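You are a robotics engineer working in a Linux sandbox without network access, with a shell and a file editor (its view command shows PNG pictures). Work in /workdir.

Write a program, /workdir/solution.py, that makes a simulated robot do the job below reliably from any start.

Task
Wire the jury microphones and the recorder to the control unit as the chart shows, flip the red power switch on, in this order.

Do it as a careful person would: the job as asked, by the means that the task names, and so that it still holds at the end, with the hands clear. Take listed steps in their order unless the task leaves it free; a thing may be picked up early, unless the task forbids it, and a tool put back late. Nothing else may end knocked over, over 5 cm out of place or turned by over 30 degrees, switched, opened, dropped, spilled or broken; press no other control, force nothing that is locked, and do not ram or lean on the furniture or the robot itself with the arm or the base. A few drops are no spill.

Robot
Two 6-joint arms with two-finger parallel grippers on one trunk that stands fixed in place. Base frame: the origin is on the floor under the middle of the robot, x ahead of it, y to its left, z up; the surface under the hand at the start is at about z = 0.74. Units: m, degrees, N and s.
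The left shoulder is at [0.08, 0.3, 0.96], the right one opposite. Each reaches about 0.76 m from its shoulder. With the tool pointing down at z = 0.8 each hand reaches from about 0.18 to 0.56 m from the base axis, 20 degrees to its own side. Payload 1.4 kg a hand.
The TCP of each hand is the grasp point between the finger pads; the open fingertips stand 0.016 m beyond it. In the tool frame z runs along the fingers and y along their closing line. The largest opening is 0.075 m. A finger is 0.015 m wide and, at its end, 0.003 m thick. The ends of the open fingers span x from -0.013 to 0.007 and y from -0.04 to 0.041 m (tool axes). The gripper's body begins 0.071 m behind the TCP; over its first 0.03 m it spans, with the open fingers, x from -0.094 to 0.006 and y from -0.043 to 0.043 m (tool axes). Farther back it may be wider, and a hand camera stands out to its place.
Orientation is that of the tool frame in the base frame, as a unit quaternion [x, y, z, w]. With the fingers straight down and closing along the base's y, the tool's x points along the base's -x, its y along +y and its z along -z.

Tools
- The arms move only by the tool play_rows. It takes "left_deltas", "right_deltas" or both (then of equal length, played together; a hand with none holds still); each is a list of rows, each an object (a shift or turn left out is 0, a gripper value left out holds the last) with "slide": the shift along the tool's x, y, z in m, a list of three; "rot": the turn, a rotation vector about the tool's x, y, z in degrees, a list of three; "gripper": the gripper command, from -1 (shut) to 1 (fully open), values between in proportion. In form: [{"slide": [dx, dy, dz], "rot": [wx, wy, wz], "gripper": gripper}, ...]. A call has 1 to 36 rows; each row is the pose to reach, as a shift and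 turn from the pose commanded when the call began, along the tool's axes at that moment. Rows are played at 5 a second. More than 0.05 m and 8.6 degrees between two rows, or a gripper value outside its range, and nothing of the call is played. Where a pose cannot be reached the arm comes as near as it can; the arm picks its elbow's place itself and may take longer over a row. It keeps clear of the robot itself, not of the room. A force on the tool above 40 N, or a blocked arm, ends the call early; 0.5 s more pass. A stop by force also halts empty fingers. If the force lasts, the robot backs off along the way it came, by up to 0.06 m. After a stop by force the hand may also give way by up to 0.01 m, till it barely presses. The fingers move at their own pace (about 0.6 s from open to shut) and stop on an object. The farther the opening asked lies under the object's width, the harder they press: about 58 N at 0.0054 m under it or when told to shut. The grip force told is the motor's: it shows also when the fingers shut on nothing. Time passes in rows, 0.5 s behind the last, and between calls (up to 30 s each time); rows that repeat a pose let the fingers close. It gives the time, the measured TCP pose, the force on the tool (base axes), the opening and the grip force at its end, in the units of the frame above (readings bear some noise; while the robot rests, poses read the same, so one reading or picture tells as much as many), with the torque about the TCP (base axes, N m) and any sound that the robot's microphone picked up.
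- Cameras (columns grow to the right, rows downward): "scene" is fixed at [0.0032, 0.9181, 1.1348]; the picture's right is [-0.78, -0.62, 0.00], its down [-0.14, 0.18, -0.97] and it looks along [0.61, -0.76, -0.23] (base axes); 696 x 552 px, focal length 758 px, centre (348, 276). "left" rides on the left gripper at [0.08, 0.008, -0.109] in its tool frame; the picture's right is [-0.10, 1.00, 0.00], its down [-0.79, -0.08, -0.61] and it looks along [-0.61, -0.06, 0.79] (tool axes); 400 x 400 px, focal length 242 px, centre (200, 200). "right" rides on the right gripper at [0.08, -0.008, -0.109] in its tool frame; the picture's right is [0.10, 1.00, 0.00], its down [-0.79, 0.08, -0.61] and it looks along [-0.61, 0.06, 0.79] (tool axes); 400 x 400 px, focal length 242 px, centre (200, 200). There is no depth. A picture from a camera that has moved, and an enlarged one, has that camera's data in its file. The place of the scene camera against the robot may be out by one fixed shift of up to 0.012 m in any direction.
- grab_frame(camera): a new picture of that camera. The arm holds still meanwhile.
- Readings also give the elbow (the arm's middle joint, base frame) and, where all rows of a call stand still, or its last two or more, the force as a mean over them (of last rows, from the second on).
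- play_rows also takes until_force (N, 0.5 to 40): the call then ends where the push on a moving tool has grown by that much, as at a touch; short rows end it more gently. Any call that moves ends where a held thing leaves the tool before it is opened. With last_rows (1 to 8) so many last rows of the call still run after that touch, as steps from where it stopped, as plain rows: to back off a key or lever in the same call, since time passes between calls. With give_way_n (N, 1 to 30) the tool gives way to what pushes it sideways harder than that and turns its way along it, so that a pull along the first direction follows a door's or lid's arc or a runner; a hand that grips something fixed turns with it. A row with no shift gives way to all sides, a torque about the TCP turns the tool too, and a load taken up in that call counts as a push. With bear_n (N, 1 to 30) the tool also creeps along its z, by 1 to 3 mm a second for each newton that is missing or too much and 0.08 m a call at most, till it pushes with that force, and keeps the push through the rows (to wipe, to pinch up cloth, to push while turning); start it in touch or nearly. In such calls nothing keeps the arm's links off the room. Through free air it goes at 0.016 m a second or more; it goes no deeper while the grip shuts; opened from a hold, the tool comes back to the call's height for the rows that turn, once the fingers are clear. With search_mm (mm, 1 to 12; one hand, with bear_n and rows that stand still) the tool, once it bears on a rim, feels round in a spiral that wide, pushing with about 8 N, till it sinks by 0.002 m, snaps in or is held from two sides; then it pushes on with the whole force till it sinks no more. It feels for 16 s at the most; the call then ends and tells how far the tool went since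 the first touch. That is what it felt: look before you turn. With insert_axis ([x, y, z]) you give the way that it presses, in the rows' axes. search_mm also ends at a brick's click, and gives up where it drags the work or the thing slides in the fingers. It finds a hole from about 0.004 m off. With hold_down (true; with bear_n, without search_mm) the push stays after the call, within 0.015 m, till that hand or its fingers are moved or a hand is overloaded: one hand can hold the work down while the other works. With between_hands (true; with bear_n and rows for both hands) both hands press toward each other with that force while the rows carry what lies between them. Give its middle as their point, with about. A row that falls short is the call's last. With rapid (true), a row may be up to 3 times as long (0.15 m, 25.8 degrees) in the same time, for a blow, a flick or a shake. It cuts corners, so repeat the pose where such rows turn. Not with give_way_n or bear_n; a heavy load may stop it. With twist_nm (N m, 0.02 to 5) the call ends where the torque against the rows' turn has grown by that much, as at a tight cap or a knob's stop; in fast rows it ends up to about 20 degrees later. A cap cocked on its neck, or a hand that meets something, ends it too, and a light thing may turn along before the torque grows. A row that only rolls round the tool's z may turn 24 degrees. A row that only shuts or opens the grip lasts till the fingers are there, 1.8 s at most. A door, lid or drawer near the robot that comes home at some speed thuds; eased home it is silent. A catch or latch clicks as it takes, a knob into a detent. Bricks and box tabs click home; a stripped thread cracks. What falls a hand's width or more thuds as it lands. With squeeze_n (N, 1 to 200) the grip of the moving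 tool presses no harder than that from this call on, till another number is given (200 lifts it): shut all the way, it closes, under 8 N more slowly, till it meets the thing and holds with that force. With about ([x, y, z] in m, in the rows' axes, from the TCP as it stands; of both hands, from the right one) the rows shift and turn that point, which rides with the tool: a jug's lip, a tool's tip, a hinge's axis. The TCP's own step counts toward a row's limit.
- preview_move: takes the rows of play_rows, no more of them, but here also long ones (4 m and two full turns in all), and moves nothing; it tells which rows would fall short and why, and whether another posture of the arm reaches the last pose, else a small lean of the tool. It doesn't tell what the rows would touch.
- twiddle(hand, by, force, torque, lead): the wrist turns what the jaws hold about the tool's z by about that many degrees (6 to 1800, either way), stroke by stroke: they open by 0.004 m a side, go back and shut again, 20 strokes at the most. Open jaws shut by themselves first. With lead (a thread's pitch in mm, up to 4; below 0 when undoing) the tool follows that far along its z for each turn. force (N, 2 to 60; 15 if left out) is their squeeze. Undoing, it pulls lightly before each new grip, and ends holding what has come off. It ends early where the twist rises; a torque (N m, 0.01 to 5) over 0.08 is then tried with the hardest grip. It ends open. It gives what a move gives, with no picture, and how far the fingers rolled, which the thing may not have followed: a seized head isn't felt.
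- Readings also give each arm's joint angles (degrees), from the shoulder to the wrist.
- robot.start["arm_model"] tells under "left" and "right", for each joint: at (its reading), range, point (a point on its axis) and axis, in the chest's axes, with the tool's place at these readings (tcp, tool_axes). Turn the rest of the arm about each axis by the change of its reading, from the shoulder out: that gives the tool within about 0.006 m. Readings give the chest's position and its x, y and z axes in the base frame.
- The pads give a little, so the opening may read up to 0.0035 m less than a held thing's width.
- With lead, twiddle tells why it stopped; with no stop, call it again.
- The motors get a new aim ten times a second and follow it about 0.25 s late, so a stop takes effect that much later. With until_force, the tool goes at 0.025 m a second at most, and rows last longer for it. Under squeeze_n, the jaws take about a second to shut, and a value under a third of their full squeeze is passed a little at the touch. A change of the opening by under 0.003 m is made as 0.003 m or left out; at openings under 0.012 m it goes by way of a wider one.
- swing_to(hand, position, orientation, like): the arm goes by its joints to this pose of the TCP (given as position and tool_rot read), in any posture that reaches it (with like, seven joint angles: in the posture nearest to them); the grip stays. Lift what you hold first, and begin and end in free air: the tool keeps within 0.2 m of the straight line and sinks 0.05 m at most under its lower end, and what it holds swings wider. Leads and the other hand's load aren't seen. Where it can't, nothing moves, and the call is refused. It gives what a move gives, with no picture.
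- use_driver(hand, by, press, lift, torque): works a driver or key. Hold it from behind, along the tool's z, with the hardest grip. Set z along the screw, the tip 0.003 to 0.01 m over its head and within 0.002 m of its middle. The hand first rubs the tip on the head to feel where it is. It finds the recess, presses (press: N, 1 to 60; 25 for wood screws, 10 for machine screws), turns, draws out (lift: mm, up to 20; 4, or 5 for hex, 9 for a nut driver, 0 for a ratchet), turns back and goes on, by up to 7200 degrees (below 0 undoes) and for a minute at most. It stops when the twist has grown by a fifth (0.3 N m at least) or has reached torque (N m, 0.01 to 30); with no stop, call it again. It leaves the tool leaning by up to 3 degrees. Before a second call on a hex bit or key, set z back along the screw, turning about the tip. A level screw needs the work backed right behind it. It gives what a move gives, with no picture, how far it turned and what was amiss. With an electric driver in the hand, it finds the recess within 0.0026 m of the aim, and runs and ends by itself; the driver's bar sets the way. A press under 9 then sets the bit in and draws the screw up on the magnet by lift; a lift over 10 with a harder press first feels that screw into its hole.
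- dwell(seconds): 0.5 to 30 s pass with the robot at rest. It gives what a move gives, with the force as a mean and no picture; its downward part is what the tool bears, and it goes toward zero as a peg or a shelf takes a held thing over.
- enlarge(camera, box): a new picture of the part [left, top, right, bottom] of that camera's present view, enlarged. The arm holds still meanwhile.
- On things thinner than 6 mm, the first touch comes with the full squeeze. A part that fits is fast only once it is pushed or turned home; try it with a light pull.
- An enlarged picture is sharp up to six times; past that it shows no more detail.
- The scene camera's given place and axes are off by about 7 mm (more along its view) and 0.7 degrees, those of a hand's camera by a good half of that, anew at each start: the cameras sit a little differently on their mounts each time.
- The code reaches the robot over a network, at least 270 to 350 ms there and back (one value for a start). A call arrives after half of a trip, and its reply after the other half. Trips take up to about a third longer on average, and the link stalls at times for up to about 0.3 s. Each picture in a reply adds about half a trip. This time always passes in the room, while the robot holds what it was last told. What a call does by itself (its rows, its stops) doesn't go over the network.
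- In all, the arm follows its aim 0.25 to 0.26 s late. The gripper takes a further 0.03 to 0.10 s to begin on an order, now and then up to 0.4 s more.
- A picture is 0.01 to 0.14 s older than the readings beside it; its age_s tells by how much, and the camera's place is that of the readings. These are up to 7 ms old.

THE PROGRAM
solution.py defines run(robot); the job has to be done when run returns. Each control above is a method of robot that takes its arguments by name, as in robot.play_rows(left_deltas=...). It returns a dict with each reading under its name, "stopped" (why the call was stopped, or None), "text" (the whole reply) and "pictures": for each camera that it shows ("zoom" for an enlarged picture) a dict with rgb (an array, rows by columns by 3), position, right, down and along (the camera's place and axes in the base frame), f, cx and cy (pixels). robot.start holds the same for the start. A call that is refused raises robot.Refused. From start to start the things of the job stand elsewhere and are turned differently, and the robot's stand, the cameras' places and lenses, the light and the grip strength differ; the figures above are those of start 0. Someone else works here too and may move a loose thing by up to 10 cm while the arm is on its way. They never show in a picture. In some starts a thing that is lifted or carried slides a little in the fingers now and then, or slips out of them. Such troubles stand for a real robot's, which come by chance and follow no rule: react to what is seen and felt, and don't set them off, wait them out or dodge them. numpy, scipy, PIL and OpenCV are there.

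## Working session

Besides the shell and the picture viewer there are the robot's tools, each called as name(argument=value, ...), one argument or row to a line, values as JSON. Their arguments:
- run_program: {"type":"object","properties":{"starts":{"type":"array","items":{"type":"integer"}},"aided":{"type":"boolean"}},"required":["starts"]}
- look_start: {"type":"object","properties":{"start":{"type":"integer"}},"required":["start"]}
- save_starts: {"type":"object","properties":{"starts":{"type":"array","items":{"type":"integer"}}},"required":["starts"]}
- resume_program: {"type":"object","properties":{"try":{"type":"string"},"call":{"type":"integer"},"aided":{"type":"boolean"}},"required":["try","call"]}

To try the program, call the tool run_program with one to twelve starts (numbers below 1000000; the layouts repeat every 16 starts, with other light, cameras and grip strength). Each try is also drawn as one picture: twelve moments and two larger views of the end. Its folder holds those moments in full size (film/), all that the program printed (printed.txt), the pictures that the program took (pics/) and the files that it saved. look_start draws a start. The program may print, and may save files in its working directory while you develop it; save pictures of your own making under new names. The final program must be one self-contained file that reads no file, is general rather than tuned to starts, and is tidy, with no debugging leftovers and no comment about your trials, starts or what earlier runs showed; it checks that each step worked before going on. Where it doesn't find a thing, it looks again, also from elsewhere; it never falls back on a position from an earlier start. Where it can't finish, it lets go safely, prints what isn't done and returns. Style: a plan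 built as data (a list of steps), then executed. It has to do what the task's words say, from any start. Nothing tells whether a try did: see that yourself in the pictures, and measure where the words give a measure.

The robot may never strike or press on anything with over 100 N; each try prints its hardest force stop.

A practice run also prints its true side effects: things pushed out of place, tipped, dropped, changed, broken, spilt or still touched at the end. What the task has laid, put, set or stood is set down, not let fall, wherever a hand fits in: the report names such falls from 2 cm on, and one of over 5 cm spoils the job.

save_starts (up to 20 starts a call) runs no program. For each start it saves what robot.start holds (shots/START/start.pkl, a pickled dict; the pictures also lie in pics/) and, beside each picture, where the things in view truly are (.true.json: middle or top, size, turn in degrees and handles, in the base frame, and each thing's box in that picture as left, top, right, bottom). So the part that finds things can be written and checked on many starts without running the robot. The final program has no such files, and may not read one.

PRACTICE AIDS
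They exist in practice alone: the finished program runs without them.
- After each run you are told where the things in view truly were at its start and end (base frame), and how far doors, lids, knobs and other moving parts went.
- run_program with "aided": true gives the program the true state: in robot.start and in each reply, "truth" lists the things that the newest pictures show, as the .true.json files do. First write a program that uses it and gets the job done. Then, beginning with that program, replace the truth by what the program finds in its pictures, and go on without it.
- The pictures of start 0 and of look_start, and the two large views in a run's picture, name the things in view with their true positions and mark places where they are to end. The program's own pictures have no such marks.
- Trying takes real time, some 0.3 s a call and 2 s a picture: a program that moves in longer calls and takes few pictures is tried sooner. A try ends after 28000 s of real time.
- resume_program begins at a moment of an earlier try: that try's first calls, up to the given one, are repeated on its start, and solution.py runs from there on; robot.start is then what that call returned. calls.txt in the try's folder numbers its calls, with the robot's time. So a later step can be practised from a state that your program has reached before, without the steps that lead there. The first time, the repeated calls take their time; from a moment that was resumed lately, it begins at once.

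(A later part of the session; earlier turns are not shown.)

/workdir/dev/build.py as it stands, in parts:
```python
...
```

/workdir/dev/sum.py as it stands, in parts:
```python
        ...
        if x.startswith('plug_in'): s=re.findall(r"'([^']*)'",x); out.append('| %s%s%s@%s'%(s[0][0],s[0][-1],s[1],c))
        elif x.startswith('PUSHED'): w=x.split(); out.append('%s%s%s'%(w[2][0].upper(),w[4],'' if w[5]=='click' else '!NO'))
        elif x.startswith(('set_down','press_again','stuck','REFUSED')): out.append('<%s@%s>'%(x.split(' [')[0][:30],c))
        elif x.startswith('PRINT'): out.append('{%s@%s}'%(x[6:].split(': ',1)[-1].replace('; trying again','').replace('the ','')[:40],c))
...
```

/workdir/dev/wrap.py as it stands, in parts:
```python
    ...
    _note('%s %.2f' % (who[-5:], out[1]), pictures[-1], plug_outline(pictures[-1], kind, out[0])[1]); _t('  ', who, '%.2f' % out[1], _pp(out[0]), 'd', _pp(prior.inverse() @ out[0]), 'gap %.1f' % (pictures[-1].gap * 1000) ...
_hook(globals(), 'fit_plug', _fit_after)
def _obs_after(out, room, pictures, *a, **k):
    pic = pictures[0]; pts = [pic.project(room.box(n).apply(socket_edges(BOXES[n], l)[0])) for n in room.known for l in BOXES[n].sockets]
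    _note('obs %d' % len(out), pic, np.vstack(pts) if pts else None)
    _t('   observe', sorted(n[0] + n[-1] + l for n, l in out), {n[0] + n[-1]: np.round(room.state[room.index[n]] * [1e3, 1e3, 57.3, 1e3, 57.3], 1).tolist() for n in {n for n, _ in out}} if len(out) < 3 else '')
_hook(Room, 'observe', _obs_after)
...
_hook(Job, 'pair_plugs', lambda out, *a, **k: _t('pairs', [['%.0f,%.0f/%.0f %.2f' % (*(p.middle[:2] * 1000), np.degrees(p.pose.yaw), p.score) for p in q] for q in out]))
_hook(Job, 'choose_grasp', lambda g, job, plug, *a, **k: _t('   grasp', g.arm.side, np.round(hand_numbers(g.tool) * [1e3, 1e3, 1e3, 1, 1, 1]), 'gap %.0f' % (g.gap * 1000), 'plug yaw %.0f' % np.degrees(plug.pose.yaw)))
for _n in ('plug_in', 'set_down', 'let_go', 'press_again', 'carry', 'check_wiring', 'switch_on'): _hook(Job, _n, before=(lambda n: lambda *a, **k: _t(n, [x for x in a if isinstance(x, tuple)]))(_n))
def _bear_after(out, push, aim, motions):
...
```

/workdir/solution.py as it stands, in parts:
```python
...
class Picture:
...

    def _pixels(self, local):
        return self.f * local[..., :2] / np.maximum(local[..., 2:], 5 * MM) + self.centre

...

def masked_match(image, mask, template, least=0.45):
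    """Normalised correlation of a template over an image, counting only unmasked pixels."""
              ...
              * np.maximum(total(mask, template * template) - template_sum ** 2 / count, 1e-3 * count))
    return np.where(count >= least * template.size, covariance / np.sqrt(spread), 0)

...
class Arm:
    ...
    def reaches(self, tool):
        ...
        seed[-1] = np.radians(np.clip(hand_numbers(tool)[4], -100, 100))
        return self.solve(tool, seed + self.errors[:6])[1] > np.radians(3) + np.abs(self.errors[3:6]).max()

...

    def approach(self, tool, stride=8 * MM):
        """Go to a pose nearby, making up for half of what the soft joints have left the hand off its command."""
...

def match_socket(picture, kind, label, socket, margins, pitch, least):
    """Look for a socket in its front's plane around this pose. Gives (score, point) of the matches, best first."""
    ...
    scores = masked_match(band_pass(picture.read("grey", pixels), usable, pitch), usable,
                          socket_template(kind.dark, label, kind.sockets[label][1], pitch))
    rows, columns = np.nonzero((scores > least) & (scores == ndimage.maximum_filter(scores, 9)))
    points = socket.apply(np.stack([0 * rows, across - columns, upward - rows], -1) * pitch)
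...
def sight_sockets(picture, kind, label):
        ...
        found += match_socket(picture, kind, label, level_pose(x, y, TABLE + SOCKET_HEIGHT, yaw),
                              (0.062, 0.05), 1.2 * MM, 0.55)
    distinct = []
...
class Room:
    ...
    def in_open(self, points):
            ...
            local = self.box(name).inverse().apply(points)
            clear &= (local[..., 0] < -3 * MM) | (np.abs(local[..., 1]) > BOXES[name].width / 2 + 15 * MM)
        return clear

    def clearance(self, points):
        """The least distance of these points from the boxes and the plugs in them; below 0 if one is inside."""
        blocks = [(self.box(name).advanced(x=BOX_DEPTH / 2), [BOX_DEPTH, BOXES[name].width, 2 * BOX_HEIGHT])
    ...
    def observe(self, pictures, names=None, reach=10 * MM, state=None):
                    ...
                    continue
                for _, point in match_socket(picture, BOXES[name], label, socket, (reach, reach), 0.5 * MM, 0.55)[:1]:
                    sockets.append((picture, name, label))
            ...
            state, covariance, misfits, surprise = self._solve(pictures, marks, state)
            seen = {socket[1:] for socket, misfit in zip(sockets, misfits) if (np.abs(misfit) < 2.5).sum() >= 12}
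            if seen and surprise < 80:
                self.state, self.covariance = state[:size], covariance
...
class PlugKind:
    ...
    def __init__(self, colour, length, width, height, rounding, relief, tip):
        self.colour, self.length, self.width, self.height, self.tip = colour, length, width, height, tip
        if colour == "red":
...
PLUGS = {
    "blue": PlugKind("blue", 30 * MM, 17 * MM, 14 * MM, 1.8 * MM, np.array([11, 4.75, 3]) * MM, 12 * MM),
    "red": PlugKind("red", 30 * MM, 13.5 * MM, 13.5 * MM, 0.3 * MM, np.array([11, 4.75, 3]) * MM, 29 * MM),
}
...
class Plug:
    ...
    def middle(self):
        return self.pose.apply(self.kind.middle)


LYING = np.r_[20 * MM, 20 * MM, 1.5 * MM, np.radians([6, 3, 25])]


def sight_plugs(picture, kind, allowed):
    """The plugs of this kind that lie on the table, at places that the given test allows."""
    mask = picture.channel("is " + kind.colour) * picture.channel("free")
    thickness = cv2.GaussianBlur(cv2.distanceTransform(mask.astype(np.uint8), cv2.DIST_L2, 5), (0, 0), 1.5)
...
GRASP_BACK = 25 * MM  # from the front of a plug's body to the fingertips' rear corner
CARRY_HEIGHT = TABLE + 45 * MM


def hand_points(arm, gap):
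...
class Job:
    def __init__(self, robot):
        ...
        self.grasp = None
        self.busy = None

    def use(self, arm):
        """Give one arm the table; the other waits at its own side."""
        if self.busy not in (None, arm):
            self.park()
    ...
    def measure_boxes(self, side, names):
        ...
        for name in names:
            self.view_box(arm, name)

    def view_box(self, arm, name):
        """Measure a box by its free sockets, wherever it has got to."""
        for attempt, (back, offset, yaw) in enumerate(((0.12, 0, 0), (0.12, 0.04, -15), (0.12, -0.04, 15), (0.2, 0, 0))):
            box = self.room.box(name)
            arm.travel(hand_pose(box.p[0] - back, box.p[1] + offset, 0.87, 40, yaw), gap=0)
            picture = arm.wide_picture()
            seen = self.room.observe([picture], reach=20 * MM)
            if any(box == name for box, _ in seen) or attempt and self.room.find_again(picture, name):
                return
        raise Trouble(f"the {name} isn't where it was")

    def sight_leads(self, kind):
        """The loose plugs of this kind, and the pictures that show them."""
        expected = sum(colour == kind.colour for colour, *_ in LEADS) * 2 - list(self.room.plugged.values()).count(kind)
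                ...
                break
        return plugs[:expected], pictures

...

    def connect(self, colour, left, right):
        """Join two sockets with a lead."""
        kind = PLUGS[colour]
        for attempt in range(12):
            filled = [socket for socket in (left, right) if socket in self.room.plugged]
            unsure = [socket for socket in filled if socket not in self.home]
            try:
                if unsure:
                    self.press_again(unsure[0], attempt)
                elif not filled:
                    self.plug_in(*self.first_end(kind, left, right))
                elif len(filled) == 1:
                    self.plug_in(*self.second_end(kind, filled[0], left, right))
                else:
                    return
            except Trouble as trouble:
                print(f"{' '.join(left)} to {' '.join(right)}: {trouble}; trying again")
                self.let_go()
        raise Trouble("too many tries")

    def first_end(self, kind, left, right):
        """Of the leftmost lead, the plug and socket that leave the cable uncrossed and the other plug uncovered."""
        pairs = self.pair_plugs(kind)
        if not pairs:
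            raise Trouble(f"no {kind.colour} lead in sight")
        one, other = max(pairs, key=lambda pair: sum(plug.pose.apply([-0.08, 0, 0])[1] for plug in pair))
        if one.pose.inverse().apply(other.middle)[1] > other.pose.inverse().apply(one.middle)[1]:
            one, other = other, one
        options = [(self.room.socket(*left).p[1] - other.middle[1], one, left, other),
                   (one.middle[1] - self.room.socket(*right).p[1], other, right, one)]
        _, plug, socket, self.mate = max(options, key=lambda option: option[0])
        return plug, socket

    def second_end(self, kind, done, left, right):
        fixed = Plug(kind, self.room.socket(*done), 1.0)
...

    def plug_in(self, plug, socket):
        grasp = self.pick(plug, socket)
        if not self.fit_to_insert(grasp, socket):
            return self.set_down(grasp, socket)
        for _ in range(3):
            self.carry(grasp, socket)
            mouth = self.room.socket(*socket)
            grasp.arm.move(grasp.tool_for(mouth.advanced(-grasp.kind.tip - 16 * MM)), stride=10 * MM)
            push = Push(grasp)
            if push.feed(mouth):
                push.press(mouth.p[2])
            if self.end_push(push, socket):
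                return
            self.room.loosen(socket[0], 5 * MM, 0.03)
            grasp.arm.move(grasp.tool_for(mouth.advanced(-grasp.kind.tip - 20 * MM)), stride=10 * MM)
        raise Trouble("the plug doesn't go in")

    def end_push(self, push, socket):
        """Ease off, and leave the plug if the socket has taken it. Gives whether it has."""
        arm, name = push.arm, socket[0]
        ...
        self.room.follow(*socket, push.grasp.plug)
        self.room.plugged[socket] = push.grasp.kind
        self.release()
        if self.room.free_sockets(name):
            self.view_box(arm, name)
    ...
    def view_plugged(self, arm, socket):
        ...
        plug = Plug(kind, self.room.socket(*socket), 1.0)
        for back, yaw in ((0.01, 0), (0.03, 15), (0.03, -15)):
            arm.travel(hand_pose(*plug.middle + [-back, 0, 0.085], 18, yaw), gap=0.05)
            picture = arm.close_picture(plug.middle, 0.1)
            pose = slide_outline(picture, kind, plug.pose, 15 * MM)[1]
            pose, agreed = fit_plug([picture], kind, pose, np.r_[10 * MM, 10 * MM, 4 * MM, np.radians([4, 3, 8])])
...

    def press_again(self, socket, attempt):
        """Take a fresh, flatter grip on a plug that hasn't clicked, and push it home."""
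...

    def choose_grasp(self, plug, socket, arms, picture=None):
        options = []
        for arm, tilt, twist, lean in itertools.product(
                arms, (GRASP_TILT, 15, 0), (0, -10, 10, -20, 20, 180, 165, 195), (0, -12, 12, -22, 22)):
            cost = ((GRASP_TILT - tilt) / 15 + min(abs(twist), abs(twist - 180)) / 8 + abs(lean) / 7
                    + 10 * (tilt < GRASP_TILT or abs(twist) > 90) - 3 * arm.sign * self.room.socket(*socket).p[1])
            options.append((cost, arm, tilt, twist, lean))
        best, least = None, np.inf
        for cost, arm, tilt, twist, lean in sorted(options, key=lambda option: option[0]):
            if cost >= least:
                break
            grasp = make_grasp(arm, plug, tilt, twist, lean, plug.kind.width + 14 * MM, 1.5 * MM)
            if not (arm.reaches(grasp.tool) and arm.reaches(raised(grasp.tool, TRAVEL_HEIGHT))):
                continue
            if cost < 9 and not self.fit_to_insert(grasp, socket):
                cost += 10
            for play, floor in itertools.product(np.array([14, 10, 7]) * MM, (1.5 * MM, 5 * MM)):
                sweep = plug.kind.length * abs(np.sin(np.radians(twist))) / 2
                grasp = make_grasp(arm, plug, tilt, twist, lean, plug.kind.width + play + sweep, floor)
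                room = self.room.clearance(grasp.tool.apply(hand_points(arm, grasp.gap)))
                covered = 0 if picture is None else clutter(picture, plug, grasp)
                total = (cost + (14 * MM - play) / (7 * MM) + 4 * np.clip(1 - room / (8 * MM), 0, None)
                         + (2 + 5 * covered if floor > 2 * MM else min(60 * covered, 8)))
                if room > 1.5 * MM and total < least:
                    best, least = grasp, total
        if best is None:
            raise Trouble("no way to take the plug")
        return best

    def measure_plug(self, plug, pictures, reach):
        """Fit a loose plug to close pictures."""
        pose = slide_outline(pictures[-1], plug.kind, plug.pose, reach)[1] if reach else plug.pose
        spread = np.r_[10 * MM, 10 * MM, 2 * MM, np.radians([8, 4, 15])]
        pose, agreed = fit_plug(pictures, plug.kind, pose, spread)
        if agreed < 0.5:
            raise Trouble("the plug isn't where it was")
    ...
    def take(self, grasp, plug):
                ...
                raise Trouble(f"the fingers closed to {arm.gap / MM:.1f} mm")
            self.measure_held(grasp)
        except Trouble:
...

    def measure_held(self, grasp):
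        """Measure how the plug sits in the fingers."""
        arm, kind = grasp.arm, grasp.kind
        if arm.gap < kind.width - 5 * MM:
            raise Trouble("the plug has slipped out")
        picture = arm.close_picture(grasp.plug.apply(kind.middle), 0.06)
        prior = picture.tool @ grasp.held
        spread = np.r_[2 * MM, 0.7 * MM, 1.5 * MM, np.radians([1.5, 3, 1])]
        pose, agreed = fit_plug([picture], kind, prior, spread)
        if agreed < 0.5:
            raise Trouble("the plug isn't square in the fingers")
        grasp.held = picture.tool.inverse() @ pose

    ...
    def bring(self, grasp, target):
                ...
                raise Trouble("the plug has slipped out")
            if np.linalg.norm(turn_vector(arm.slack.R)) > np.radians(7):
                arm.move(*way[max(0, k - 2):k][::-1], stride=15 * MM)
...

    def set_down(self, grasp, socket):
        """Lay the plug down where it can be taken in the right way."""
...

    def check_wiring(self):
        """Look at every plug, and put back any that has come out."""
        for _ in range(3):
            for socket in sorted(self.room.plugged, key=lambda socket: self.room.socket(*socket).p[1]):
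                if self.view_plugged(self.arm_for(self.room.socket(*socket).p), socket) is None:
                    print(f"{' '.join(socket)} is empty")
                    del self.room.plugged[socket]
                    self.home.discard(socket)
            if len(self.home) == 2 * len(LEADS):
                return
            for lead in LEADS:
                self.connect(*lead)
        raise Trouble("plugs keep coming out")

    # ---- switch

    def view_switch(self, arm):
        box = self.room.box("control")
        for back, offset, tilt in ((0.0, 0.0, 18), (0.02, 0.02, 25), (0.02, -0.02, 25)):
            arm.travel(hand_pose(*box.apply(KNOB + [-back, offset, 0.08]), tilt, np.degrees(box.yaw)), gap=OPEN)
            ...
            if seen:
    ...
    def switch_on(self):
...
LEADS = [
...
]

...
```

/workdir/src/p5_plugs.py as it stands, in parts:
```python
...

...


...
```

```bash
cd /workdir; export OMP_NUM_THREADS=1 OPENBLAS_NUM_THREADS=1; cp -r src /tmp/src_016
python - <<'E'
import re
p='src/p5_plugs.py'; s=open(p).read()
s=s.replace('''            sigma = 0.4 + 0.15 * MM * scale
            weight = np.clip(strength / 6 - 0.5, 0, 1) * tukey(offset, 1.1 * search) / sigma ** 2
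''','''            sigma = 0.4 + 0.15 * MM * scale
            visible = picture.read("free", pixels + 3 * normals) > 0.99
            found = pixels + offset[:, None] * normals
            inside, outside = (picture.read(kind.colour, found + way * (1.5 + sigma) * normals) for way in (-1, 1))
            usable = visible & (outside < 0.6 * inside)
            weight = usable * np.clip(strength / 6 - 0.5, 0, 1) * tukey(offset, 1.1 * search) / sigma ** 2
''')
s=s.replace('''            visible = picture.read("free", pixels + 3 * normals) > 0.99
            agreed +=''','''            agreed +=''')
s=s.replace('''def slide_outline(''','''def fit_held(picture, kind, held):
    """Fit a plug that the pads have squared up; it may have slid or pivoted between them. Poses in the tool frame."""
    side = np.array([0.0, 1.0, 0.0])
    across = held.R[:, np.abs(held.R[1]).argmax()]
    middle = held.apply(kind.middle) * (1 - side)
    squared = Pose(turn(np.cross(across * np.sign(across[1]), side)) @ held.R, middle).advanced(*-kind.middle)
    prior = picture.tool @ squared
    on_side = abs(held.R[1, 2]) > 0.7
    shift, angle = np.array([0.25, 3]) * MM, np.radians([4, 0.3])
    spread = np.r_[2.5 * MM, shift[::-1] if on_side else shift, np.radians(1), angle[::-1] if on_side else angle]
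    upward = prior.R[:, 1 if on_side else 2]
    fits = [fit_plug([picture], kind, prior, spread, start=prior.shifted(lift * MM * upward)) for lift in (0, 3, -3, 6, -6)]
    pose, agreed = max(fits, key=lambda fit: fit[1])
    return picture.tool.inverse() @ pose, agreed


def slide_outline(''')
open(p,'w').write(s)
E
cat > dev/heldtest.py <<'E'
from lib import *
from notes import render; from tile import tile
class A: pass
def mk(s):
    p=object.__new__(Picture); p.rgb=s['rgb'].astype(np.float32); p.f=s['f']; p.centre=s['centre']; p.gap=s['gap']; p.arm=A(); p.arm.mount=Pose(*s['mount']); p.pose=p.arm.mount; p._channels={}; return p
ims=[]
for f in sorted(glob.glob('/workdir/dev/held_*.pkl')):
    S=pickle.load(open(f,'rb')); rows={}
    for s in S:
        p=mk(s); k=PLUGS[s['colour']]; h,a=fit_held(p,k,Pose(*s['prior']))
        nom=hand_pose(0,0,0,30).R; q=nom@(h.p-FINGERTIP); e=Rotation.from_matrix(nom@h.R).as_euler('xyz',degrees=True)
        rows.setdefault((s['side'],s['colour']),[]).append([*q*1e3,*e,a])
        if a<0.7 or abs(e[2])>1.5 or s['call'] in (199,890): ims.append(render(dict(rgb=s['rgb'],tag='%.2f'%a,call=s['call'],pts=plug_outline(p,k,h)[1]),260))
    for k,v in rows.items(): v=np.array(v); print(f[-9:],k,len(v),np.round(np.median(v,0),2),np.round(v.std(0),2),v[:,-1].min())
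tile(ims[:12],'/workdir/dev/t.png',6)
E
cd dev; python heldtest.py
```

```text
16_16.pkl ('left', 'blue') 4 [27.07 -0.04  5.03 -0.01  2.69 -0.    0.86] [0.96 0.04 1.72 0.06 4.74 0.02 0.02] 0.85
16_16.pkl ('right', 'blue') 36 [24.86 -0.    5.44 -0.03 -1.53 -0.02  0.9 ] [1.54 0.1  2.44 0.33 1.29 0.04 0.07] 0.7333333333333333
16_16.pkl ('left', 'red') 22 [26.22 -0.11  4.03 -0.32 -0.61 -0.03  0.86] [1.59 0.04 0.84 0.13 0.69 0.04 0.1 ] 0.55
16_23.pkl ('left', 'blue') 4 [24.32 -0.09  5.71 -0.1  -1.    0.04  0.94] [0.09 0.02 0.43 0.11 0.34 0.01 0.08] 0.76
16_23.pkl ('right', 'blue') 11 [24.5  -0.01  5.95  0.03 -1.55 -0.    0.86] [1.67 0.03 1.87 0.54 0.38 0.01 0.09] 0.6875
16_23.pkl ('left', 'red') 12 [24.25 -0.18  2.22 -0.07 -0.42 -0.03  0.83] [0.86 0.16 2.84 0.22 6.37 0.18 0.11] 0.64
16_27.pkl ('left', 'blue') 5 [25.05 -0.08  5.25 -0.07 -0.86  0.03  0.84] [0.62 0.01 0.15 0.16 0.22 0.02 0.06] 0.84
16_27.pkl ('right', 'blue') 1 [  -4.38    0.02    8.38    0.03   -3.93 -179.98    0.9 ] [0. 0. 0. 0. 0. 0. 0.] 0.9
```

View /workdir/dev/t.png

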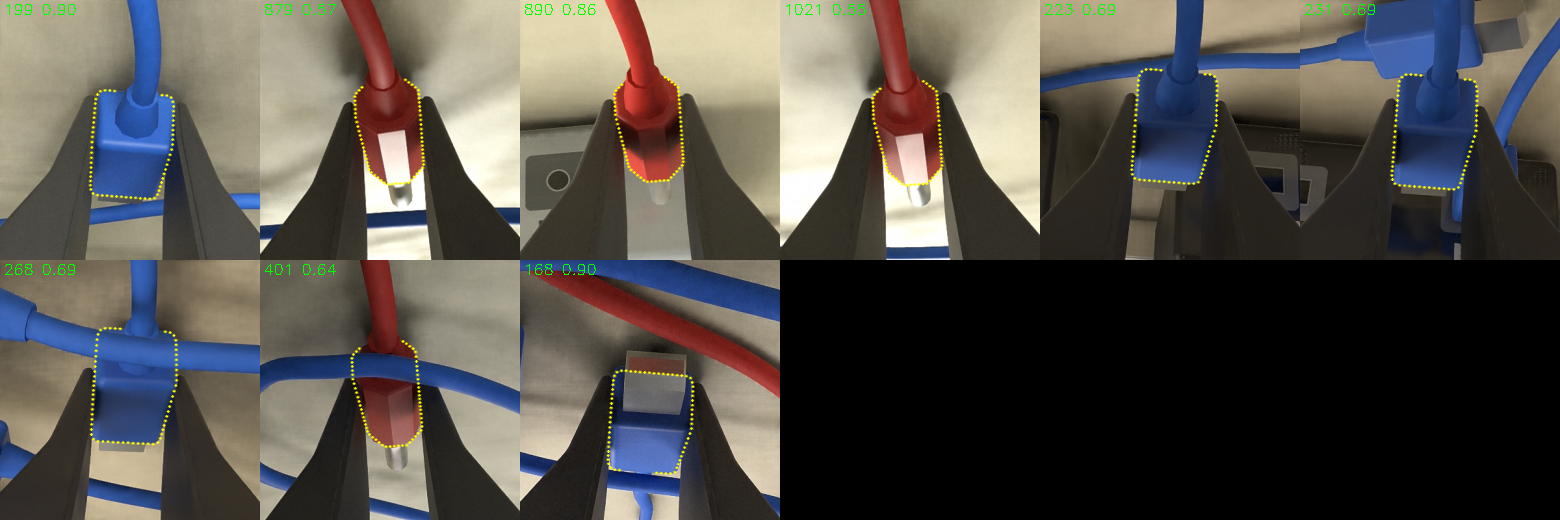

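```bash
cd /workdir; export OMP_NUM_THREADS=1 OPENBLAS_NUM_THREADS=1
cat > dev/ed.py <<'E'
import re
class F:
    def __init__(s,n):
        import glob; s.p=glob.glob('/workdir/src/p%d_*.py'%n)[0]; s.s=open(s.p).read()
    def r(s,a,b):
        assert s.s.count(a)==1,(s.s.count(a),a); s.s=s.s.replace(a,b); open(s.p,'w').write(s.s); return s
    def d(s,name,new):
        """replace a whole def"""
        m=list(re.finditer(r'^( *)def %s\('%name,s.s,re.M)); assert len(m)==1,(name,len(m)); m=m[0]; ind=len(m.group(1))
        e=re.compile(r'^ {0,%d}[^ \n]'%ind,re.M).search(s.s,s.s.index('\n',m.end())+1); end=e.start() if e else len(s.s)
        old=s.s[m.start():end]; tail=old[len(old.rstrip('\n')):]
        s.s=s.s[:m.start()]+(new.strip('\n')+tail if new else '')+s.s[end:]; open(s.p,'w').write(s.s); return s
E
python - <<'E'
import sys; sys.path.insert(0,'dev')
from ed import F
f=F(2)
f.r('''    def _pixels(self, local):''','''    def cover(self, cloud):
        """Take whatever lies behind this convex cloud as hidden."""
        cv2.fillConvexPoly(self.channel("bare"), cv2.convexHull(np.round(self.project(cloud)).astype(np.int32)), 0)

    def _pixels(self, local):''')
f.r('def masked_match(image, mask, template, least=0.45):','def masked_match(image, mask, template, visible):')
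f.r('count >= least * template.size','count >= visible * template.size')
f=F(3)
f.r('''        return self.solve(tool, seed + self.errors[:6])[1] > np.radians(3) + np.abs(self.errors[3:6]).max()''',
'''        margin = np.radians(3) + np.abs(self.errors[3:6]).max()
        return all(self.solve(pose, seed + self.errors[:6])[1] > margin for pose in (tool, raised(tool, TRAVEL_HEIGHT)))''')
f.r('''    def approach(self''','''    def visit(self, tools, gap):
        """Travel to each of these poses that is within reach, one for each turn of the caller's loop."""
        for tool in filter(self.reaches, tools):
            self.travel(tool, gap)
            yield tool

    def approach(self''')
f=F(4)
f.r('def match_socket(picture, kind, label, socket, margins, pitch, least):','def match_socket(picture, kind, label, socket, margins, pitch, visible):')
f.r('''kind.sockets[label][1], pitch))
    rows, columns = np.nonzero((scores > least)''','''kind.sockets[label][1], pitch), visible)
    rows, columns = np.nonzero((scores > 0.55)''')
f.r('1.2 * MM, 0.55)','1.2 * MM, 0.45)')
f.r('0.5 * MM, 0.55)[:1]','0.5 * MM, 0.28)[:1]')
f.r('''BOXES[name].width / 2 + 15 * MM)
        return clear''','''BOXES[name].width / 2 + 15 * MM)
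        for socket in self.plugged:
            local = self.socket(*socket).inverse().apply(points)
            clear &= (local[..., 0] < -28 * MM) | (np.abs(local[..., 1]) > 28 * MM)
        return clear''')
f.r('''            seen = {socket[1:] for socket, misfit in zip(sockets, misfits) if (np.abs(misfit) < 2.5).sum() >= 12}
''','''            for (_, name, label), mark, misfit in zip(sockets, marks, misfits):
                normals = mark[3][np.abs(misfit) < 2.5]
                if len(normals) >= 10 and (np.abs(normals) > 0.7).sum(0).min() >= 3:
                    seen.add((name, label))
''')
f=F(5)
f.r('''self.colour, self.length, self.width, self.height, self.tip = colour, length, width, height, tip''','''self.colour, self.length, self.width, self.height, self.tip = colour, length, width, height, tip[0]
        self.metal = np.array(list(itertools.product((0, 1), (-0.6, 0.6), (-0.6, 0.6)))) * tip''')
f.r('* MM, 12 * MM)','* MM, np.array([12, 12, 8.4]) * MM)')
f.r('* MM, 29 * MM)','* MM, np.array([29, 6.2, 6.2]) * MM)')
f.r('''        return self.pose.apply(self.kind.middle)
''','''        return self.pose.apply(self.kind.middle)

    @property
    def roll(self):
        """How far it is rolled from lying flat, in degrees; a round plug lies flat on any side."""
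        if self.kind.width == self.kind.height:
            return 0.0
        return np.degrees(wrap(2 * np.arctan2(self.pose.R[2, 1], self.pose.R[2, 2])) / 2)
''')
f=F(7)
f.r('''        self.busy = None

    def use''','''        self.busy = None
        self.setbacks = 0
        self.dice = np.random.default_rng(0)

    def use''')
f.d('view_box','''
    def view_box(self, arm, name):
        """Measure a box by its free sockets, wherever it has got to."""
        x, y, _ = self.room.box(name).p
        views = [hand_pose(x - back, y + offset, 0.87, 40, yaw)
                 for back, offset, yaw in ((0.12, 0, 0), (0.12, 0.04, -15), (0.12, -0.04, 15), (0.2, 0, 0), (0.16, 0, 0))]
        for attempt, _ in enumerate(arm.visit(views, 0)):
            picture = arm.wide_picture()
            seen = self.room.observe([picture], reach=20 * MM)
            if any(box == name for box, _ in seen) or attempt and self.room.find_again(picture, name):
                return
        raise Trouble(f"the {name} isn't where it was")
''')
f.d('connect','''
    def connect(self, colour, left, right):
        """Join two sockets with a lead."""
        kind = PLUGS[colour]
        self.setbacks = 0
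        for _ in range(16):
            filled = [socket for socket in (left, right) if socket in self.room.plugged]
            unsure = [socket for socket in filled if socket not in self.home]
            try:
                if unsure:
                    self.press_again(unsure[0])
                elif not filled:
                    self.plug_in(*self.first_end(kind, left, right))
                elif len(filled) == 1:
                    self.plug_in(*self.second_end(kind, filled[0], left, right))
                else:
                    return
            except Trouble as trouble:
                print(f"{' '.join(left)} to {' '.join(right)}: {trouble}; trying again")
                self.setbacks += 1
                self.let_go()
        raise Trouble("too many tries")
''')
f.d('first_end','''
    def first_end(self, kind, left, right):
        """Of the lead farthest right and in front, the plug and socket that leave the cable uncrossed and the mate free."""
        pairs = self.pair_plugs(kind)
        if not pairs:
            raise Trouble(f"no {kind.colour} lead in sight")
        one, other = min(pairs, key=lambda pair: sum(plug.pose.apply([-0.04, 0, 0]) @ [0.5, 1, 0] for plug in pair))
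        if one.pose.inverse().apply(other.middle)[1] > other.pose.inverse().apply(one.middle)[1]:
            one, other = other, one
        options = [(self.room.socket(*left).p[1] - other.middle[1], one, left, other),
                   (one.middle[1] - self.room.socket(*right).p[1], other, right, one)]
        _, plug, socket, self.mate = sorted(options, key=lambda option: -option[0])[(self.setbacks + 1) // 3 % 2]
        return plug, socket
''')
f.d('plug_in','''
    def plug_in(self, plug, socket):
        grasp = self.pick(plug, socket)
        if not self.fit_to_insert(grasp, socket):
            return self.set_down(grasp)
        mouth = self.line_up(grasp, socket)
        for sideways, upward in AIMS:
            grasp.arm.move(grasp.tool_for(mouth.advanced(-grasp.kind.tip - 18 * MM)), stride=10 * MM)
            mouth = self.sight_socket(grasp, socket, mouth.p) or mouth
            aim = mouth.advanced(0, sideways, upward)
            push = Push(grasp)
            if push.feed(aim):
                push.press(aim.p[2])
            if self.end_push(push, socket):
                return
            self.room.loosen(socket[0], 3 * MM, 0.02)
        grasp.arm.move(grasp.tool_for(mouth.advanced(-grasp.kind.tip - 18 * MM)), stride=10 * MM)
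        raise Trouble("the plug doesn't go in")
''')
f.r('''        self.room.plugged[socket] = push.grasp.kind
''','''        self.room.plugged[socket] = push.grasp.kind
        self.setbacks = 0
''')
f.r('''        for back, yaw in ((0.01, 0), (0.03, 15), (0.03, -15)):
            arm.travel(hand_pose(*plug.middle + [-back, 0, 0.085], 18, yaw), gap=0.05)
            picture = arm.close_picture(plug.middle, 0.1)
            pose = slide_outline(picture, kind, plug.pose, 15 * MM)[1]''','''        views = [hand_pose(*plug.middle + [-back, 0, 0.085], tilt, yaw)
                 for back, tilt, yaw in ((0.01, 18, 0), (0.03, 25, 15), (0.03, 25, -15), (0.07, 35, 0))]
        for _ in arm.visit(views, 0.05):
            picture = arm.close_picture(plug.middle, 0.11)
            pose = slide_outline(picture, kind, plug.pose, 25 * MM)[1]''')
f.r('def press_again(self, socket, attempt):','def press_again(self, socket):')
f.d('choose_grasp','''
    def choose_grasp(self, plug, socket, arms, picture=None):
        """The handiest grasp that keeps clear of boxes and cables; after setbacks, others get their chance too."""
        def whim():
            return self.dice.random() * min(self.setbacks, 3)

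        options = []
        for arm, tilt, twist, cant in itertools.product(
                arms, (GRASP_TILT, 15, 0), (0, -10, 10, -20, 20, 180, 165, 195), (0, -9, 9, -20, 20)):
            cost = ((GRASP_TILT - tilt) / 15 + min(abs(twist), abs(twist - 180)) / 8 + (cant / 9) ** 2 + whim()
                    + 10 * (tilt < GRASP_TILT or abs(twist) > 90) - 3 * arm.sign * self.room.socket(*socket).p[1])
            roll = np.clip(plug.roll, -35, 35) * (abs(plug.roll) > 6)
            options.append((cost, arm, tilt, twist, cant + (roll if abs(twist) < 90 else -roll)))
        best, least = None, np.inf
        for cost, arm, tilt, twist, lean in sorted(options, key=lambda option: option[0]):
            if cost >= least:
                break
            grasp = make_grasp(arm, plug, tilt, twist, lean, plug.kind.width + 14 * MM, 1.5 * MM)
            if not arm.reaches(grasp.tool):
                continue
            if tilt == GRASP_TILT and abs(twist) < 90 and not self.fit_to_insert(grasp, socket):
                cost += 10
            for play, floor in itertools.product(np.array([14, 10, 7]) * MM, (1.5 * MM, 5 * MM)):
                sweep = plug.kind.length * abs(np.sin(np.radians(twist))) / 2
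                grasp = make_grasp(arm, plug, tilt, twist, lean, plug.kind.width + play + sweep, floor)
                room = self.room.clearance(grasp.tool.apply(hand_points(arm, grasp.gap)))
                covered = 0 if picture is None else clutter(picture, plug, grasp)
                total = (cost + (14 * MM - play) / (7 * MM) + 4 * np.clip(1 - room / (8 * MM), 0, None) + whim()
                         + (2 + 5 * covered if floor > 2 * MM else min(60 * covered, 8)))
                if room > 1.5 * MM and total < least:
                    best, least = grasp, total
        if best is None:
            raise Trouble("no way to take the plug")
        return best
''')
f.d('measure_held','''
    def measure_held(self, grasp):
        """Measure how the plug sits in the fingers. Gives the picture."""
        if grasp.arm.gap < grasp.kind.width - 5 * MM:
            raise Trouble("the plug has slipped out")
        picture = grasp.arm.close_picture(grasp.plug.p, 0.075)
        held, agreed = fit_held(picture, grasp.kind, grasp.held)
        if agreed < 0.45:
            raise Trouble("the plug isn't square in the fingers")
        grasp.held = held
        return picture
''')
f.d('carry','''
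    def sight_socket(self, grasp, socket, expected):
        """Measure the held plug and its socket. Gives the socket's pose as this view has it, or None if it is hidden."""
        picture = self.measure_held(grasp)
        if abs(grasp.plug.inverse().apply(expected)[1]) > 20 * MM:
            picture = grasp.arm.close_picture(expected, 0.13)
        picture.cover((picture.tool @ grasp.held).apply(grasp.kind.metal))
        self.room.loosen(socket[0], 1 * MM, 0.005)
        if socket in self.room.observe([picture], [socket[0]], reach=14 * MM):
            return grasp.arm.tool @ picture.tool.inverse() @ self.room.socket(*socket)
        return None

    def line_up(self, grasp, socket):
        """Bring the plug before its socket, or beside it if the fingers hide it. Gives the socket's pose."""
        for offset, height in ((0, 0), (-0.042, 0.02), (0.048, 0.02), (-0.055, 0.035)):
            mouth = self.room.socket(*socket)
            self.bring(grasp, mouth.advanced(-grasp.kind.tip - 0.042, offset * grasp.arm.sign, height))
            mouth = self.sight_socket(grasp, socket, mouth.p)
            if mouth:
                return mouth
            self.room.loosen(socket[0], 4 * MM, 0.03)
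        self.let_go()
        self.view_box(grasp.arm, socket[0])
        raise Trouble("the socket isn't where it was")
''')
f.r('def set_down(self, grasp, socket):','def set_down(self, grasp):')
f.r('np.radians(7):','np.radians(6):')
f.d('check_wiring','''
    def check_wiring(self):
        """Make sure that no plug lies loose; put back any that has come out."""
        for _ in range(3):
            if not any(plug.score > 0.65 for kind in PLUGS.values() for plug in self.sight_leads(kind)[0]):
                return
            for socket in sorted(self.room.plugged, key=lambda socket: self.room.socket(*socket).p[1]):
                if self.view_plugged(self.arm_for(self.room.socket(*socket).p), socket) is None:
                    print(f"{' '.join(socket)} is empty")
                    del self.room.plugged[socket]
                    self.home.discard(socket)
            if len(self.home) == 2 * len(LEADS):
                return
            for lead in LEADS:
                self.connect(*lead)
        raise Trouble("plugs keep coming out")
''')
f.r('''        return plugs[:expected], pictures''','''        return plugs[:expected or None], pictures''')
f.r('''        for back, offset, tilt in ((0.0, 0.0, 18), (0.02, 0.02, 25), (0.02, -0.02, 25)):
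            arm.travel(hand_pose(*box.apply(KNOB + [-back, offset, 0.08]), tilt, np.degrees(box.yaw)), gap=OPEN)
''','''        views = [hand_pose(*box.apply(KNOB + [-back, offset, 0.08]), tilt, np.degrees(box.yaw))
                 for back, offset, tilt in ((0, 0, 18), (0.02, 0.02, 25), (0.02, -0.02, 25), (0.04, 0, 32))]
        for _ in arm.visit(views, OPEN):
''')
f.r('''            tool = hand_pose(*knob.apply([-5 * MM, 0, 14 * MM]), 20, np.degrees(knob.yaw))
''','''            tools = [hand_pose(*knob.apply([-5 * MM, 0, 14 * MM]), tilt, np.degrees(knob.yaw)) for tilt in (20, 26, 32)]
            tool = next(filter(arm.reaches, tools), tools[-1])
''')
f=F(6)
f.r('''CARRY_HEIGHT = TABLE + 45 * MM
''','''CARRY_HEIGHT = TABLE + 45 * MM
AIMS = np.array([(0, 0), (0, 1.8), (0, -1.8), (1.8, 0), (-1.8, 0)]) * MM  # sideways and upward of a socket as seen
''')
f=F(8)
f.r('''    ("blue", ("control", "MICS"), ("microphone 1", "IN")),
    ("blue", ("microphone 1", "OUT"), ("microphone 2", "IN")),
    ("blue", ("microphone 2", "OUT"), ("microphone 3", "IN")),
    ("red", ("recorder", "IN"), ("control", "REC")),
''','''    ("red", ("recorder", "IN"), ("control", "REC")),
    ("blue", ("microphone 2", "OUT"), ("microphone 3", "IN")),
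    ("blue", ("microphone 1", "OUT"), ("microphone 2", "IN")),
    ("blue", ("control", "MICS"), ("microphone 1", "IN")),
''')
s=open('dev/wrap.py').read()
s=s.replace("_hook(globals(), 'fit_plug', _fit_after)","""_hook(globals(), 'fit_plug', _fit_after)
def _held_after(out, pic, kind, held):
    _note('held %.2f' % out[1], pic, plug_outline(pic, kind, pic.tool @ out[0])[1]); _t('   held %.2f' % out[1], _pp(pic.tool @ out[0]), 'd', _pp(held.inverse() @ out[0]), 'gap %.1f' % (pic.gap * 1000))
_hook(globals(), 'fit_held', _held_after)
_hook(Job, 'sight_socket', lambda out, job, g, socket, expected: _t('   mouth', out and np.round((out.p - expected) * 1000, 1)))""")
s=s.replace("'carry',","'line_up', 'tug',")
open('dev/wrap.py','w').write(s)
s=open('dev/sum.py').read()
s=s.replace("        elif x.startswith('PUSHED')","        elif x.startswith('   mouth None'): out.append('?')\n        elif x.startswith('stuck False'): pass\n        elif x.startswith('PUSHED')").replace("('set_down',","('set_down','tug',")
open('dev/sum.py','w').write(s)
E
python dev/build.py dev/wrap.py; python -m pyflakes solution.py 2>&1 | head
```

```text
1808 lines
python3.13: No module named pyflakes
```

run_program(
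  starts=[17,18,20,24,29,32],
)

```text
start 17: the program ran to its end; ended at 752 s after 473 calls; force stops 0; side effects: none; picture: runs/018_start17/film.png
truly, at the start (base frame, m): blue lead middle [0.449, 0.268, 0.745]; blue plug middle [0.403, 0.163, 0.747], turned 154.0 degrees; blue plug middle [0.452, 0.139, 0.747], turned 154.0 degrees; blue lead middle [0.291, -0.155, 0.743]; blue plug middle [0.296, -0.03, 0.747], turned -14.0 degrees; blue plug middle [0.348, -0.043, 0.747], turned -14.0 degrees; blue lead middle [0.447, -0.217, 0.743]; blue plug middle [0.398, -0.107, 0.747], turned 20.0 degrees; blue plug middle [0.449, -0.088, 0.747], turned 20.0 degrees; red lead middle [0.405, 0.218, 0.743]; red plug middle [0.346, 0.098, 0.747], turned 165.0 degrees; red plug middle [0.398, 0.084, 0.747], turned 165.0 degrees; red power switch middle [0.53, 0.167, 0.807], slid to 0.0 (shut 0.0, open 0.014); right jury microphone middle [0.587, -0.349, 0.863], turned -93.0 degrees; recorder middle [0.543, 0.347, 0.769], turned -81.0 degrees; middle jury microphone middle [0.601, -0.188, 0.863], turned -88.0 degrees
truly, at the end (base frame, m): blue lead middle [0.362, 0.05, 0.752]; blue plug middle [0.482, -0.002, 0.766], turned -92.0 degrees; blue plug middle [0.481, 0.111, 0.765], turned -93.0 degrees; blue lead middle [0.361, -0.115, 0.752]; blue plug middle [0.482, -0.067, 0.766], turned -90.0 degrees; blue plug middle [0.482, -0.157, 0.765], turned -88.0 degrees; blue lead middle [0.361, -0.254, 0.752]; blue plug middle [0.481, -0.221, 0.765], turned -89.0 degrees; blue plug middle [0.48, -0.313, 0.766], turned -92.0 degrees; red lead middle [0.422, 0.214, 0.763]; red plug middle [0.49, 0.21, 0.766], turned -90.0 degrees; red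 plug middle [0.489, 0.353, 0.766], turned -89.0 degrees; red power switch middle [0.53, 0.153, 0.807], slid to 0.014 (shut 0.0, open 0.014); recorder middle [0.555, 0.353, 0.769], turned -90.0 degrees; right jury microphone middle [0.604, -0.351, 0.863], turned -93.0 degrees; middle jury microphone middle [0.607, -0.189, 0.863], turned -90.0 degrees
truly, parts that move: red power switch slides from 0 (shut) to 14 (open) mm: 0 at the start, 0 to 14 on the way, 14 at the end

start 18: the program ran to its end; ended at 798 s after 489 calls; force stops 0; side effects: none; picture: runs/018_start18/film.png
truly, at the start (base frame, m): blue lead middle [0.486, 0.217, 0.743]; blue plug middle [0.465, 0.097, 0.747], turned -179.0 degrees; blue plug middle [0.517, 0.093, 0.747], turned -173.0 degrees; blue lead middle [0.484, -0.165, 0.743]; blue plug middle [0.449, -0.046, 0.747], turned 7.0 degrees; blue plug middle [0.503, -0.041, 0.747], turned 3.0 degrees; blue lead middle [0.404, -0.233, 0.743]; blue plug middle [0.349, -0.119, 0.747], turned 18.0 degrees; blue plug middle [0.402, -0.11, 0.747], turned 14.0 degrees; red lead middle [0.383, 0.181, 0.743]; red plug middle [0.337, 0.057, 0.747], turned 169.0 degrees; red plug middle [0.39, 0.047, 0.747], turned 174.0 degrees; red power switch middle [0.58, 0.167, 0.807], slid to 0.0 (shut 0.0, open 0.014); recorder middle [0.583, 0.337, 0.769], turned -96.0 degrees; right jury microphone middle [0.638, -0.361, 0.863], turned -90.0 degrees; middle jury microphone middle [0.652, -0.207, 0.863], turned -89.0 degrees
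truly, at the end (base frame, m): blue lead middle [0.411, 0.046, 0.753]; blue plug middle [0.532, -0.012, 0.766], turned -90.0 degrees; blue plug middle [0.531, 0.11, 0.766], turned -90.0 degrees; blue lead middle [0.411, -0.129, 0.752]; blue plug middle [0.532, -0.076, 0.766], turned -90.0 degrees; blue plug middle [0.531, -0.175, 0.765], turned -88.0 degrees; blue lead middle [0.41, -0.283, 0.752]; blue plug middle [0.531, -0.238, 0.766], turned -91.0 degrees; blue plug middle [0.53, -0.326, 0.765], turned -91.0 degrees; red lead middle [0.412, 0.271, 0.753]; red plug middle [0.54, 0.21, 0.766], turned -90.0 degrees; red plug middle [0.54, 0.33, 0.766], turned -90.0 degrees; red power switch middle [0.58, 0.153, 0.807], slid to 0.014 (shut 0.0, open 0.014); recorder middle [0.605, 0.33, 0.769], turned -90.0 degrees; right jury microphone middle [0.654, -0.363, 0.863], turned -93.0 degrees; middle jury microphone middle [0.657, -0.206, 0.863], turned -90.0 degrees
truly, parts that move: red power switch slides from 0 (shut) to 14 (open) mm: 0 at the start, 0 to 14 on the way, 14 at the end

start 20: the program ran to its end; ended at 770 s after 474 calls; force stops 0; side effects: none; picture: runs/018_start20/film.png
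truly, at the start (base frame, m): blue lead middle [0.489, 0.31, 0.743]; blue plug middle [0.444, 0.193, 0.747], turned 171.0 degrees; blue plug middle [0.497, 0.185, 0.747], turned 171.0 degrees; blue lead middle [0.467, -0.072, 0.745]; blue plug middle [0.379, 0.013, 0.747], turned 39.0 degrees; blue plug middle [0.421, 0.046, 0.747], turned 39.0 degrees; blue lead middle [0.447, -0.209, 0.743]; blue plug middle [0.416, -0.089, 0.747], turned 2.0 degrees; blue plug middle [0.47, -0.086, 0.747], turned 2.0 degrees; red lead middle [0.347, 0.297, 0.743]; red plug middle [0.327, 0.165, 0.747], turned -177.0 degrees; red plug middle [0.381, 0.168, 0.747], turned -177.0 degrees; red power switch middle [0.572, 0.224, 0.807], slid to 0.0 (shut 0.0, open 0.014); right jury microphone middle [0.636, -0.301, 0.863], turned -86.0 degrees; control unit middle [0.597, 0.218, 0.769], turned -87.0 degrees; recorder middle [0.605, 0.39, 0.769], turned -90.0 degrees
truly, at the end (base frame, m): blue lead middle [0.389, 0.256, 0.743]; blue plug middle [0.445, 0.15, 0.747], turned -135.0 degrees; blue plug middle [0.498, 0.181, 0.747], turned -136.0 degrees; blue lead middle [0.436, -0.219, 0.745]; blue plug middle [0.424, -0.098, 0.747], turned 5.0 degrees; blue plug middle [0.444, -0.098, 0.747], turned 13.0 degrees; blue lead middle [0.411, -0.236, 0.751]; blue plug middle [0.531, -0.181, 0.765], turned -87.0 degrees; blue plug middle [0.532, -0.272, 0.766], turned -88.0 degrees; red lead middle [0.407, 0.328, 0.754]; red plug middle [0.529, 0.265, 0.766], turned -87.0 degrees; red plug middle [0.54, 0.39, 0.766], turned -90.0 degrees; red power switch middle [0.572, 0.224, 0.807], slid to 0.0 (shut 0.0, open 0.014); right jury microphone middle [0.657, -0.303, 0.863], turned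 -90.0 degrees; recorder middle [0.605, 0.39, 0.769], turned -90.0 degrees; control unit middle [0.597, 0.218, 0.769], turned -87.0 degrees
truly, parts that move: red power switch slides from 0 (shut) to 14 (open) mm: 0 at the start, 0 to 0 on the way, 0 at the end
Could not join microphone 1 OUT to microphone 2 IN: too many tries
Not done: join microphone 1 OUT to microphone 2 IN; join control MICS to microphone 1 IN; check the wiring; flip the power switch on

start 24: the program ran to its end; ended at 1464 s after 846 calls; force stops 5, the hardest at 49 N; side effects: none; picture: runs/018_start24/film.png
truly, at the start (base frame, m): blue lead middle [0.435, 0.26, 0.743]; blue plug middle [0.389, 0.144, 0.747], turned 171.0 degrees; blue plug middle [0.442, 0.136, 0.747], turned 171.0 degrees; blue lead middle [0.385, -0.087, 0.744]; blue plug middle [0.365, 0.036, 0.747], turned -2.0 degrees; blue plug middle [0.419, 0.034, 0.747], turned -3.0 degrees; blue lead middle [0.405, -0.166, 0.744]; blue plug middle [0.34, -0.06, 0.747], turned 21.0 degrees; blue plug middle [0.39, -0.041, 0.748], turned 18.0 degrees; red lead middle [0.289, 0.334, 0.743]; red plug middle [0.28, 0.201, 0.747], turned -172.0 degrees; red plug middle [0.333, 0.208, 0.747], turned -172.0 degrees; red power switch middle [0.519, 0.224, 0.807], slid to 0.0 (shut 0.0, open 0.014); right jury microphone middle [0.583, -0.308, 0.863], turned -89.0 degrees; control unit middle [0.543, 0.215, 0.769], turned -94.0 degrees; recorder middle [0.542, 0.406, 0.769], turned -73.0 degrees
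truly, at the end (base frame, m): blue lead middle [0.412, 0.21, 0.748]; blue plug middle [0.386, 0.069, 0.752], turned -175.0 degrees; blue plug middle [0.466, 0.17, 0.766], turned -92.0 degrees; blue lead middle [0.366, -0.093, 0.754]; blue plug middle [0.482, -0.114, 0.765], turned -90.0 degrees; blue lead middle [0.354, -0.199, 0.753]; blue plug middle [0.481, -0.178, 0.766], turned -90.0 degrees; blue plug middle [0.458, -0.275, 0.766], turned -91.0 degrees; red lead middle [0.359, 0.179, 0.756]; red plug middle [0.364, 0.276, 0.77], turned -50.0 degrees; red power switch middle [0.519, 0.224, 0.807], slid to 0.0 (shut 0.0, open 0.014); recorder middle [0.415, 0.319, 0.771], turned -50.0 degrees; right jury microphone middle [0.584, -0.308, 0.863], turned -90.0 degrees; control unit middle [0.544, 0.215, 0.769], turned -94.0 degrees; middle jury microphone middle [0.607, -0.146, 0.863], turned -90.0 degrees
truly, parts that move: red power switch slides from 0 (shut) to 14 (open) mm: 0 at the start, 0 to 0 on the way, 0 at the end
Could not join control MICS to microphone 1 IN: too many tries
Not done: join control MICS to microphone 1 IN; check the wiring; flip the power switch on

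start 29: the program ran to its end; ended at 1180 s after 668 calls; force stops 1, the hardest at 48 N; side effects: none; picture: runs/018_start29/film.png
truly, at the start (base frame, m): blue lead middle [0.486, 0.238, 0.743]; blue plug middle [0.442, 0.121, 0.747], turned 172.0 degrees; blue plug middle [0.496, 0.114, 0.747], turned 172.0 degrees; blue lead middle [0.457, -0.159, 0.745]; blue plug middle [0.43, -0.032, 0.747], turned -1.0 degrees; blue plug middle [0.486, -0.043, 0.747], turned 4.0 degrees; blue lead middle [0.45, -0.231, 0.743]; blue plug middle [0.399, -0.117, 0.747], turned 9.0 degrees; blue plug middle [0.451, -0.107, 0.747], turned 10.0 degrees; red lead middle [0.353, 0.318, 0.743]; red plug middle [0.328, 0.187, 0.747], turned -179.0 degrees; red plug middle [0.382, 0.188, 0.747], turned -179.0 degrees; red power switch middle [0.561, 0.165, 0.807], slid to 0.0 (shut 0.0, open 0.014); recorder middle [0.592, 0.329, 0.769], turned -88.0 degrees; right jury microphone middle [0.643, -0.362, 0.863], turned -97.0 degrees; middle jury microphone middle [0.639, -0.192, 0.863], turned -90.0 degrees
truly, at the end (base frame, m): blue lead middle [0.403, 0.049, 0.752]; blue plug middle [0.531, -0.001, 0.765], turned -92.0 degrees; blue plug middle [0.514, 0.111, 0.766], turned -91.0 degrees; blue lead middle [0.429, -0.16, 0.756]; blue plug middle [0.532, -0.065, 0.766], turned -90.0 degrees; blue plug middle [0.53, -0.157, 0.765], turned -90.0 degrees; blue lead middle [0.42, -0.22, 0.757]; blue plug middle [0.528, -0.221, 0.766], turned -90.0 degrees; blue plug middle [0.529, -0.311, 0.766], turned -101.0 degrees; red lead middle [0.404, 0.278, 0.753]; red plug middle [0.523, 0.211, 0.766], turned -91.0 degrees; red plug middle [0.54, 0.332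, 0.766], turned -90.0 degrees; red power switch middle [0.563, 0.153, 0.807], slid to 0.014 (shut 0.0, open 0.014); recorder middle [0.605, 0.332, 0.769], turned -90.0 degrees; right jury microphone middle [0.647, -0.363, 0.863], turned -99.0 degrees; control unit middle [0.588, 0.16, 0.769], turned -91.0 degrees
truly, parts that move: red power switch slides from 0 (shut) to 14 (open) mm: 0 at the start, 0 to 14 on the way, 14 at the end
microphone 1 OUT is empty

start 32: the program ran to its end; ended at 833 s after 507 calls; force stops 0; side effects: none; picture: runs/018_start32/film.png
truly, at the start (base frame, m): blue lead middle [0.485, 0.389, 0.743]; blue plug middle [0.444, 0.28, 0.747], turned 158.0 degrees; blue plug middle [0.494, 0.26, 0.747], turned 158.0 degrees; blue lead middle [0.488, -0.098, 0.743]; blue plug middle [0.418, 0.005, 0.747], turned 22.0 degrees; blue plug middle [0.468, 0.025, 0.747], turned 22.0 degrees; blue lead middle [0.412, -0.253, 0.743]; blue plug middle [0.362, -0.138, 0.747], turned 11.0 degrees; blue plug middle [0.415, -0.128, 0.747], turned 11.0 degrees; red lead middle [0.395, 0.327, 0.743]; red plug middle [0.372, 0.198, 0.747], turned 177.0 degrees; red plug middle [0.426, 0.195, 0.747], turned 177.0 degrees; red power switch middle [0.571, 0.22, 0.807], slid to 0.0 (shut 0.0, open 0.014); right jury microphone middle [0.657, -0.305, 0.863], turned -90.0 degrees; recorder middle [0.581, 0.403, 0.769], turned -85.0 degrees; control unit middle [0.596, 0.214, 0.769], turned -87.0 degrees
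truly, at the end (base frame, m): blue lead middle [0.414, 0.09, 0.752]; blue plug middle [0.532, 0.051, 0.765], turned -90.0 degrees; blue plug middle [0.531, 0.168, 0.765], turned -91.0 degrees; blue lead middle [0.411, -0.067, 0.753]; blue plug middle [0.532, -0.014, 0.766], turned -90.0 degrees; blue plug middle [0.532, -0.114, 0.766], turned -90.0 degrees; blue lead middle [0.46, -0.287, 0.757]; blue plug middle [0.532, -0.179, 0.766], turned -88.0 degrees; blue plug middle [0.532, -0.272, 0.766], turned -91.0 degrees; red lead middle [0.423, 0.303, 0.755]; red plug middle [0.54, 0.268, 0.766], turned -90.0 degrees; red plug middle [0.54, 0.407, 0.766], turned -89.0 degrees; red power switch middle [0.58, 0.211, 0.807], slid to 0.014 (shut 0.0, open 0.014); recorder middle [0.605, 0.408, 0.769], turned -90.0 degrees; right jury microphone middle [0.657, -0.305, 0.863], turned -90.0 degrees; control unit middle [0.605, 0.218, 0.769], turned -90.0 degrees
truly, parts that move: red power switch slides from 0 (shut) to 14 (open) mm: 0 at the start, 0 to 14 on the way, 14 at the end
```

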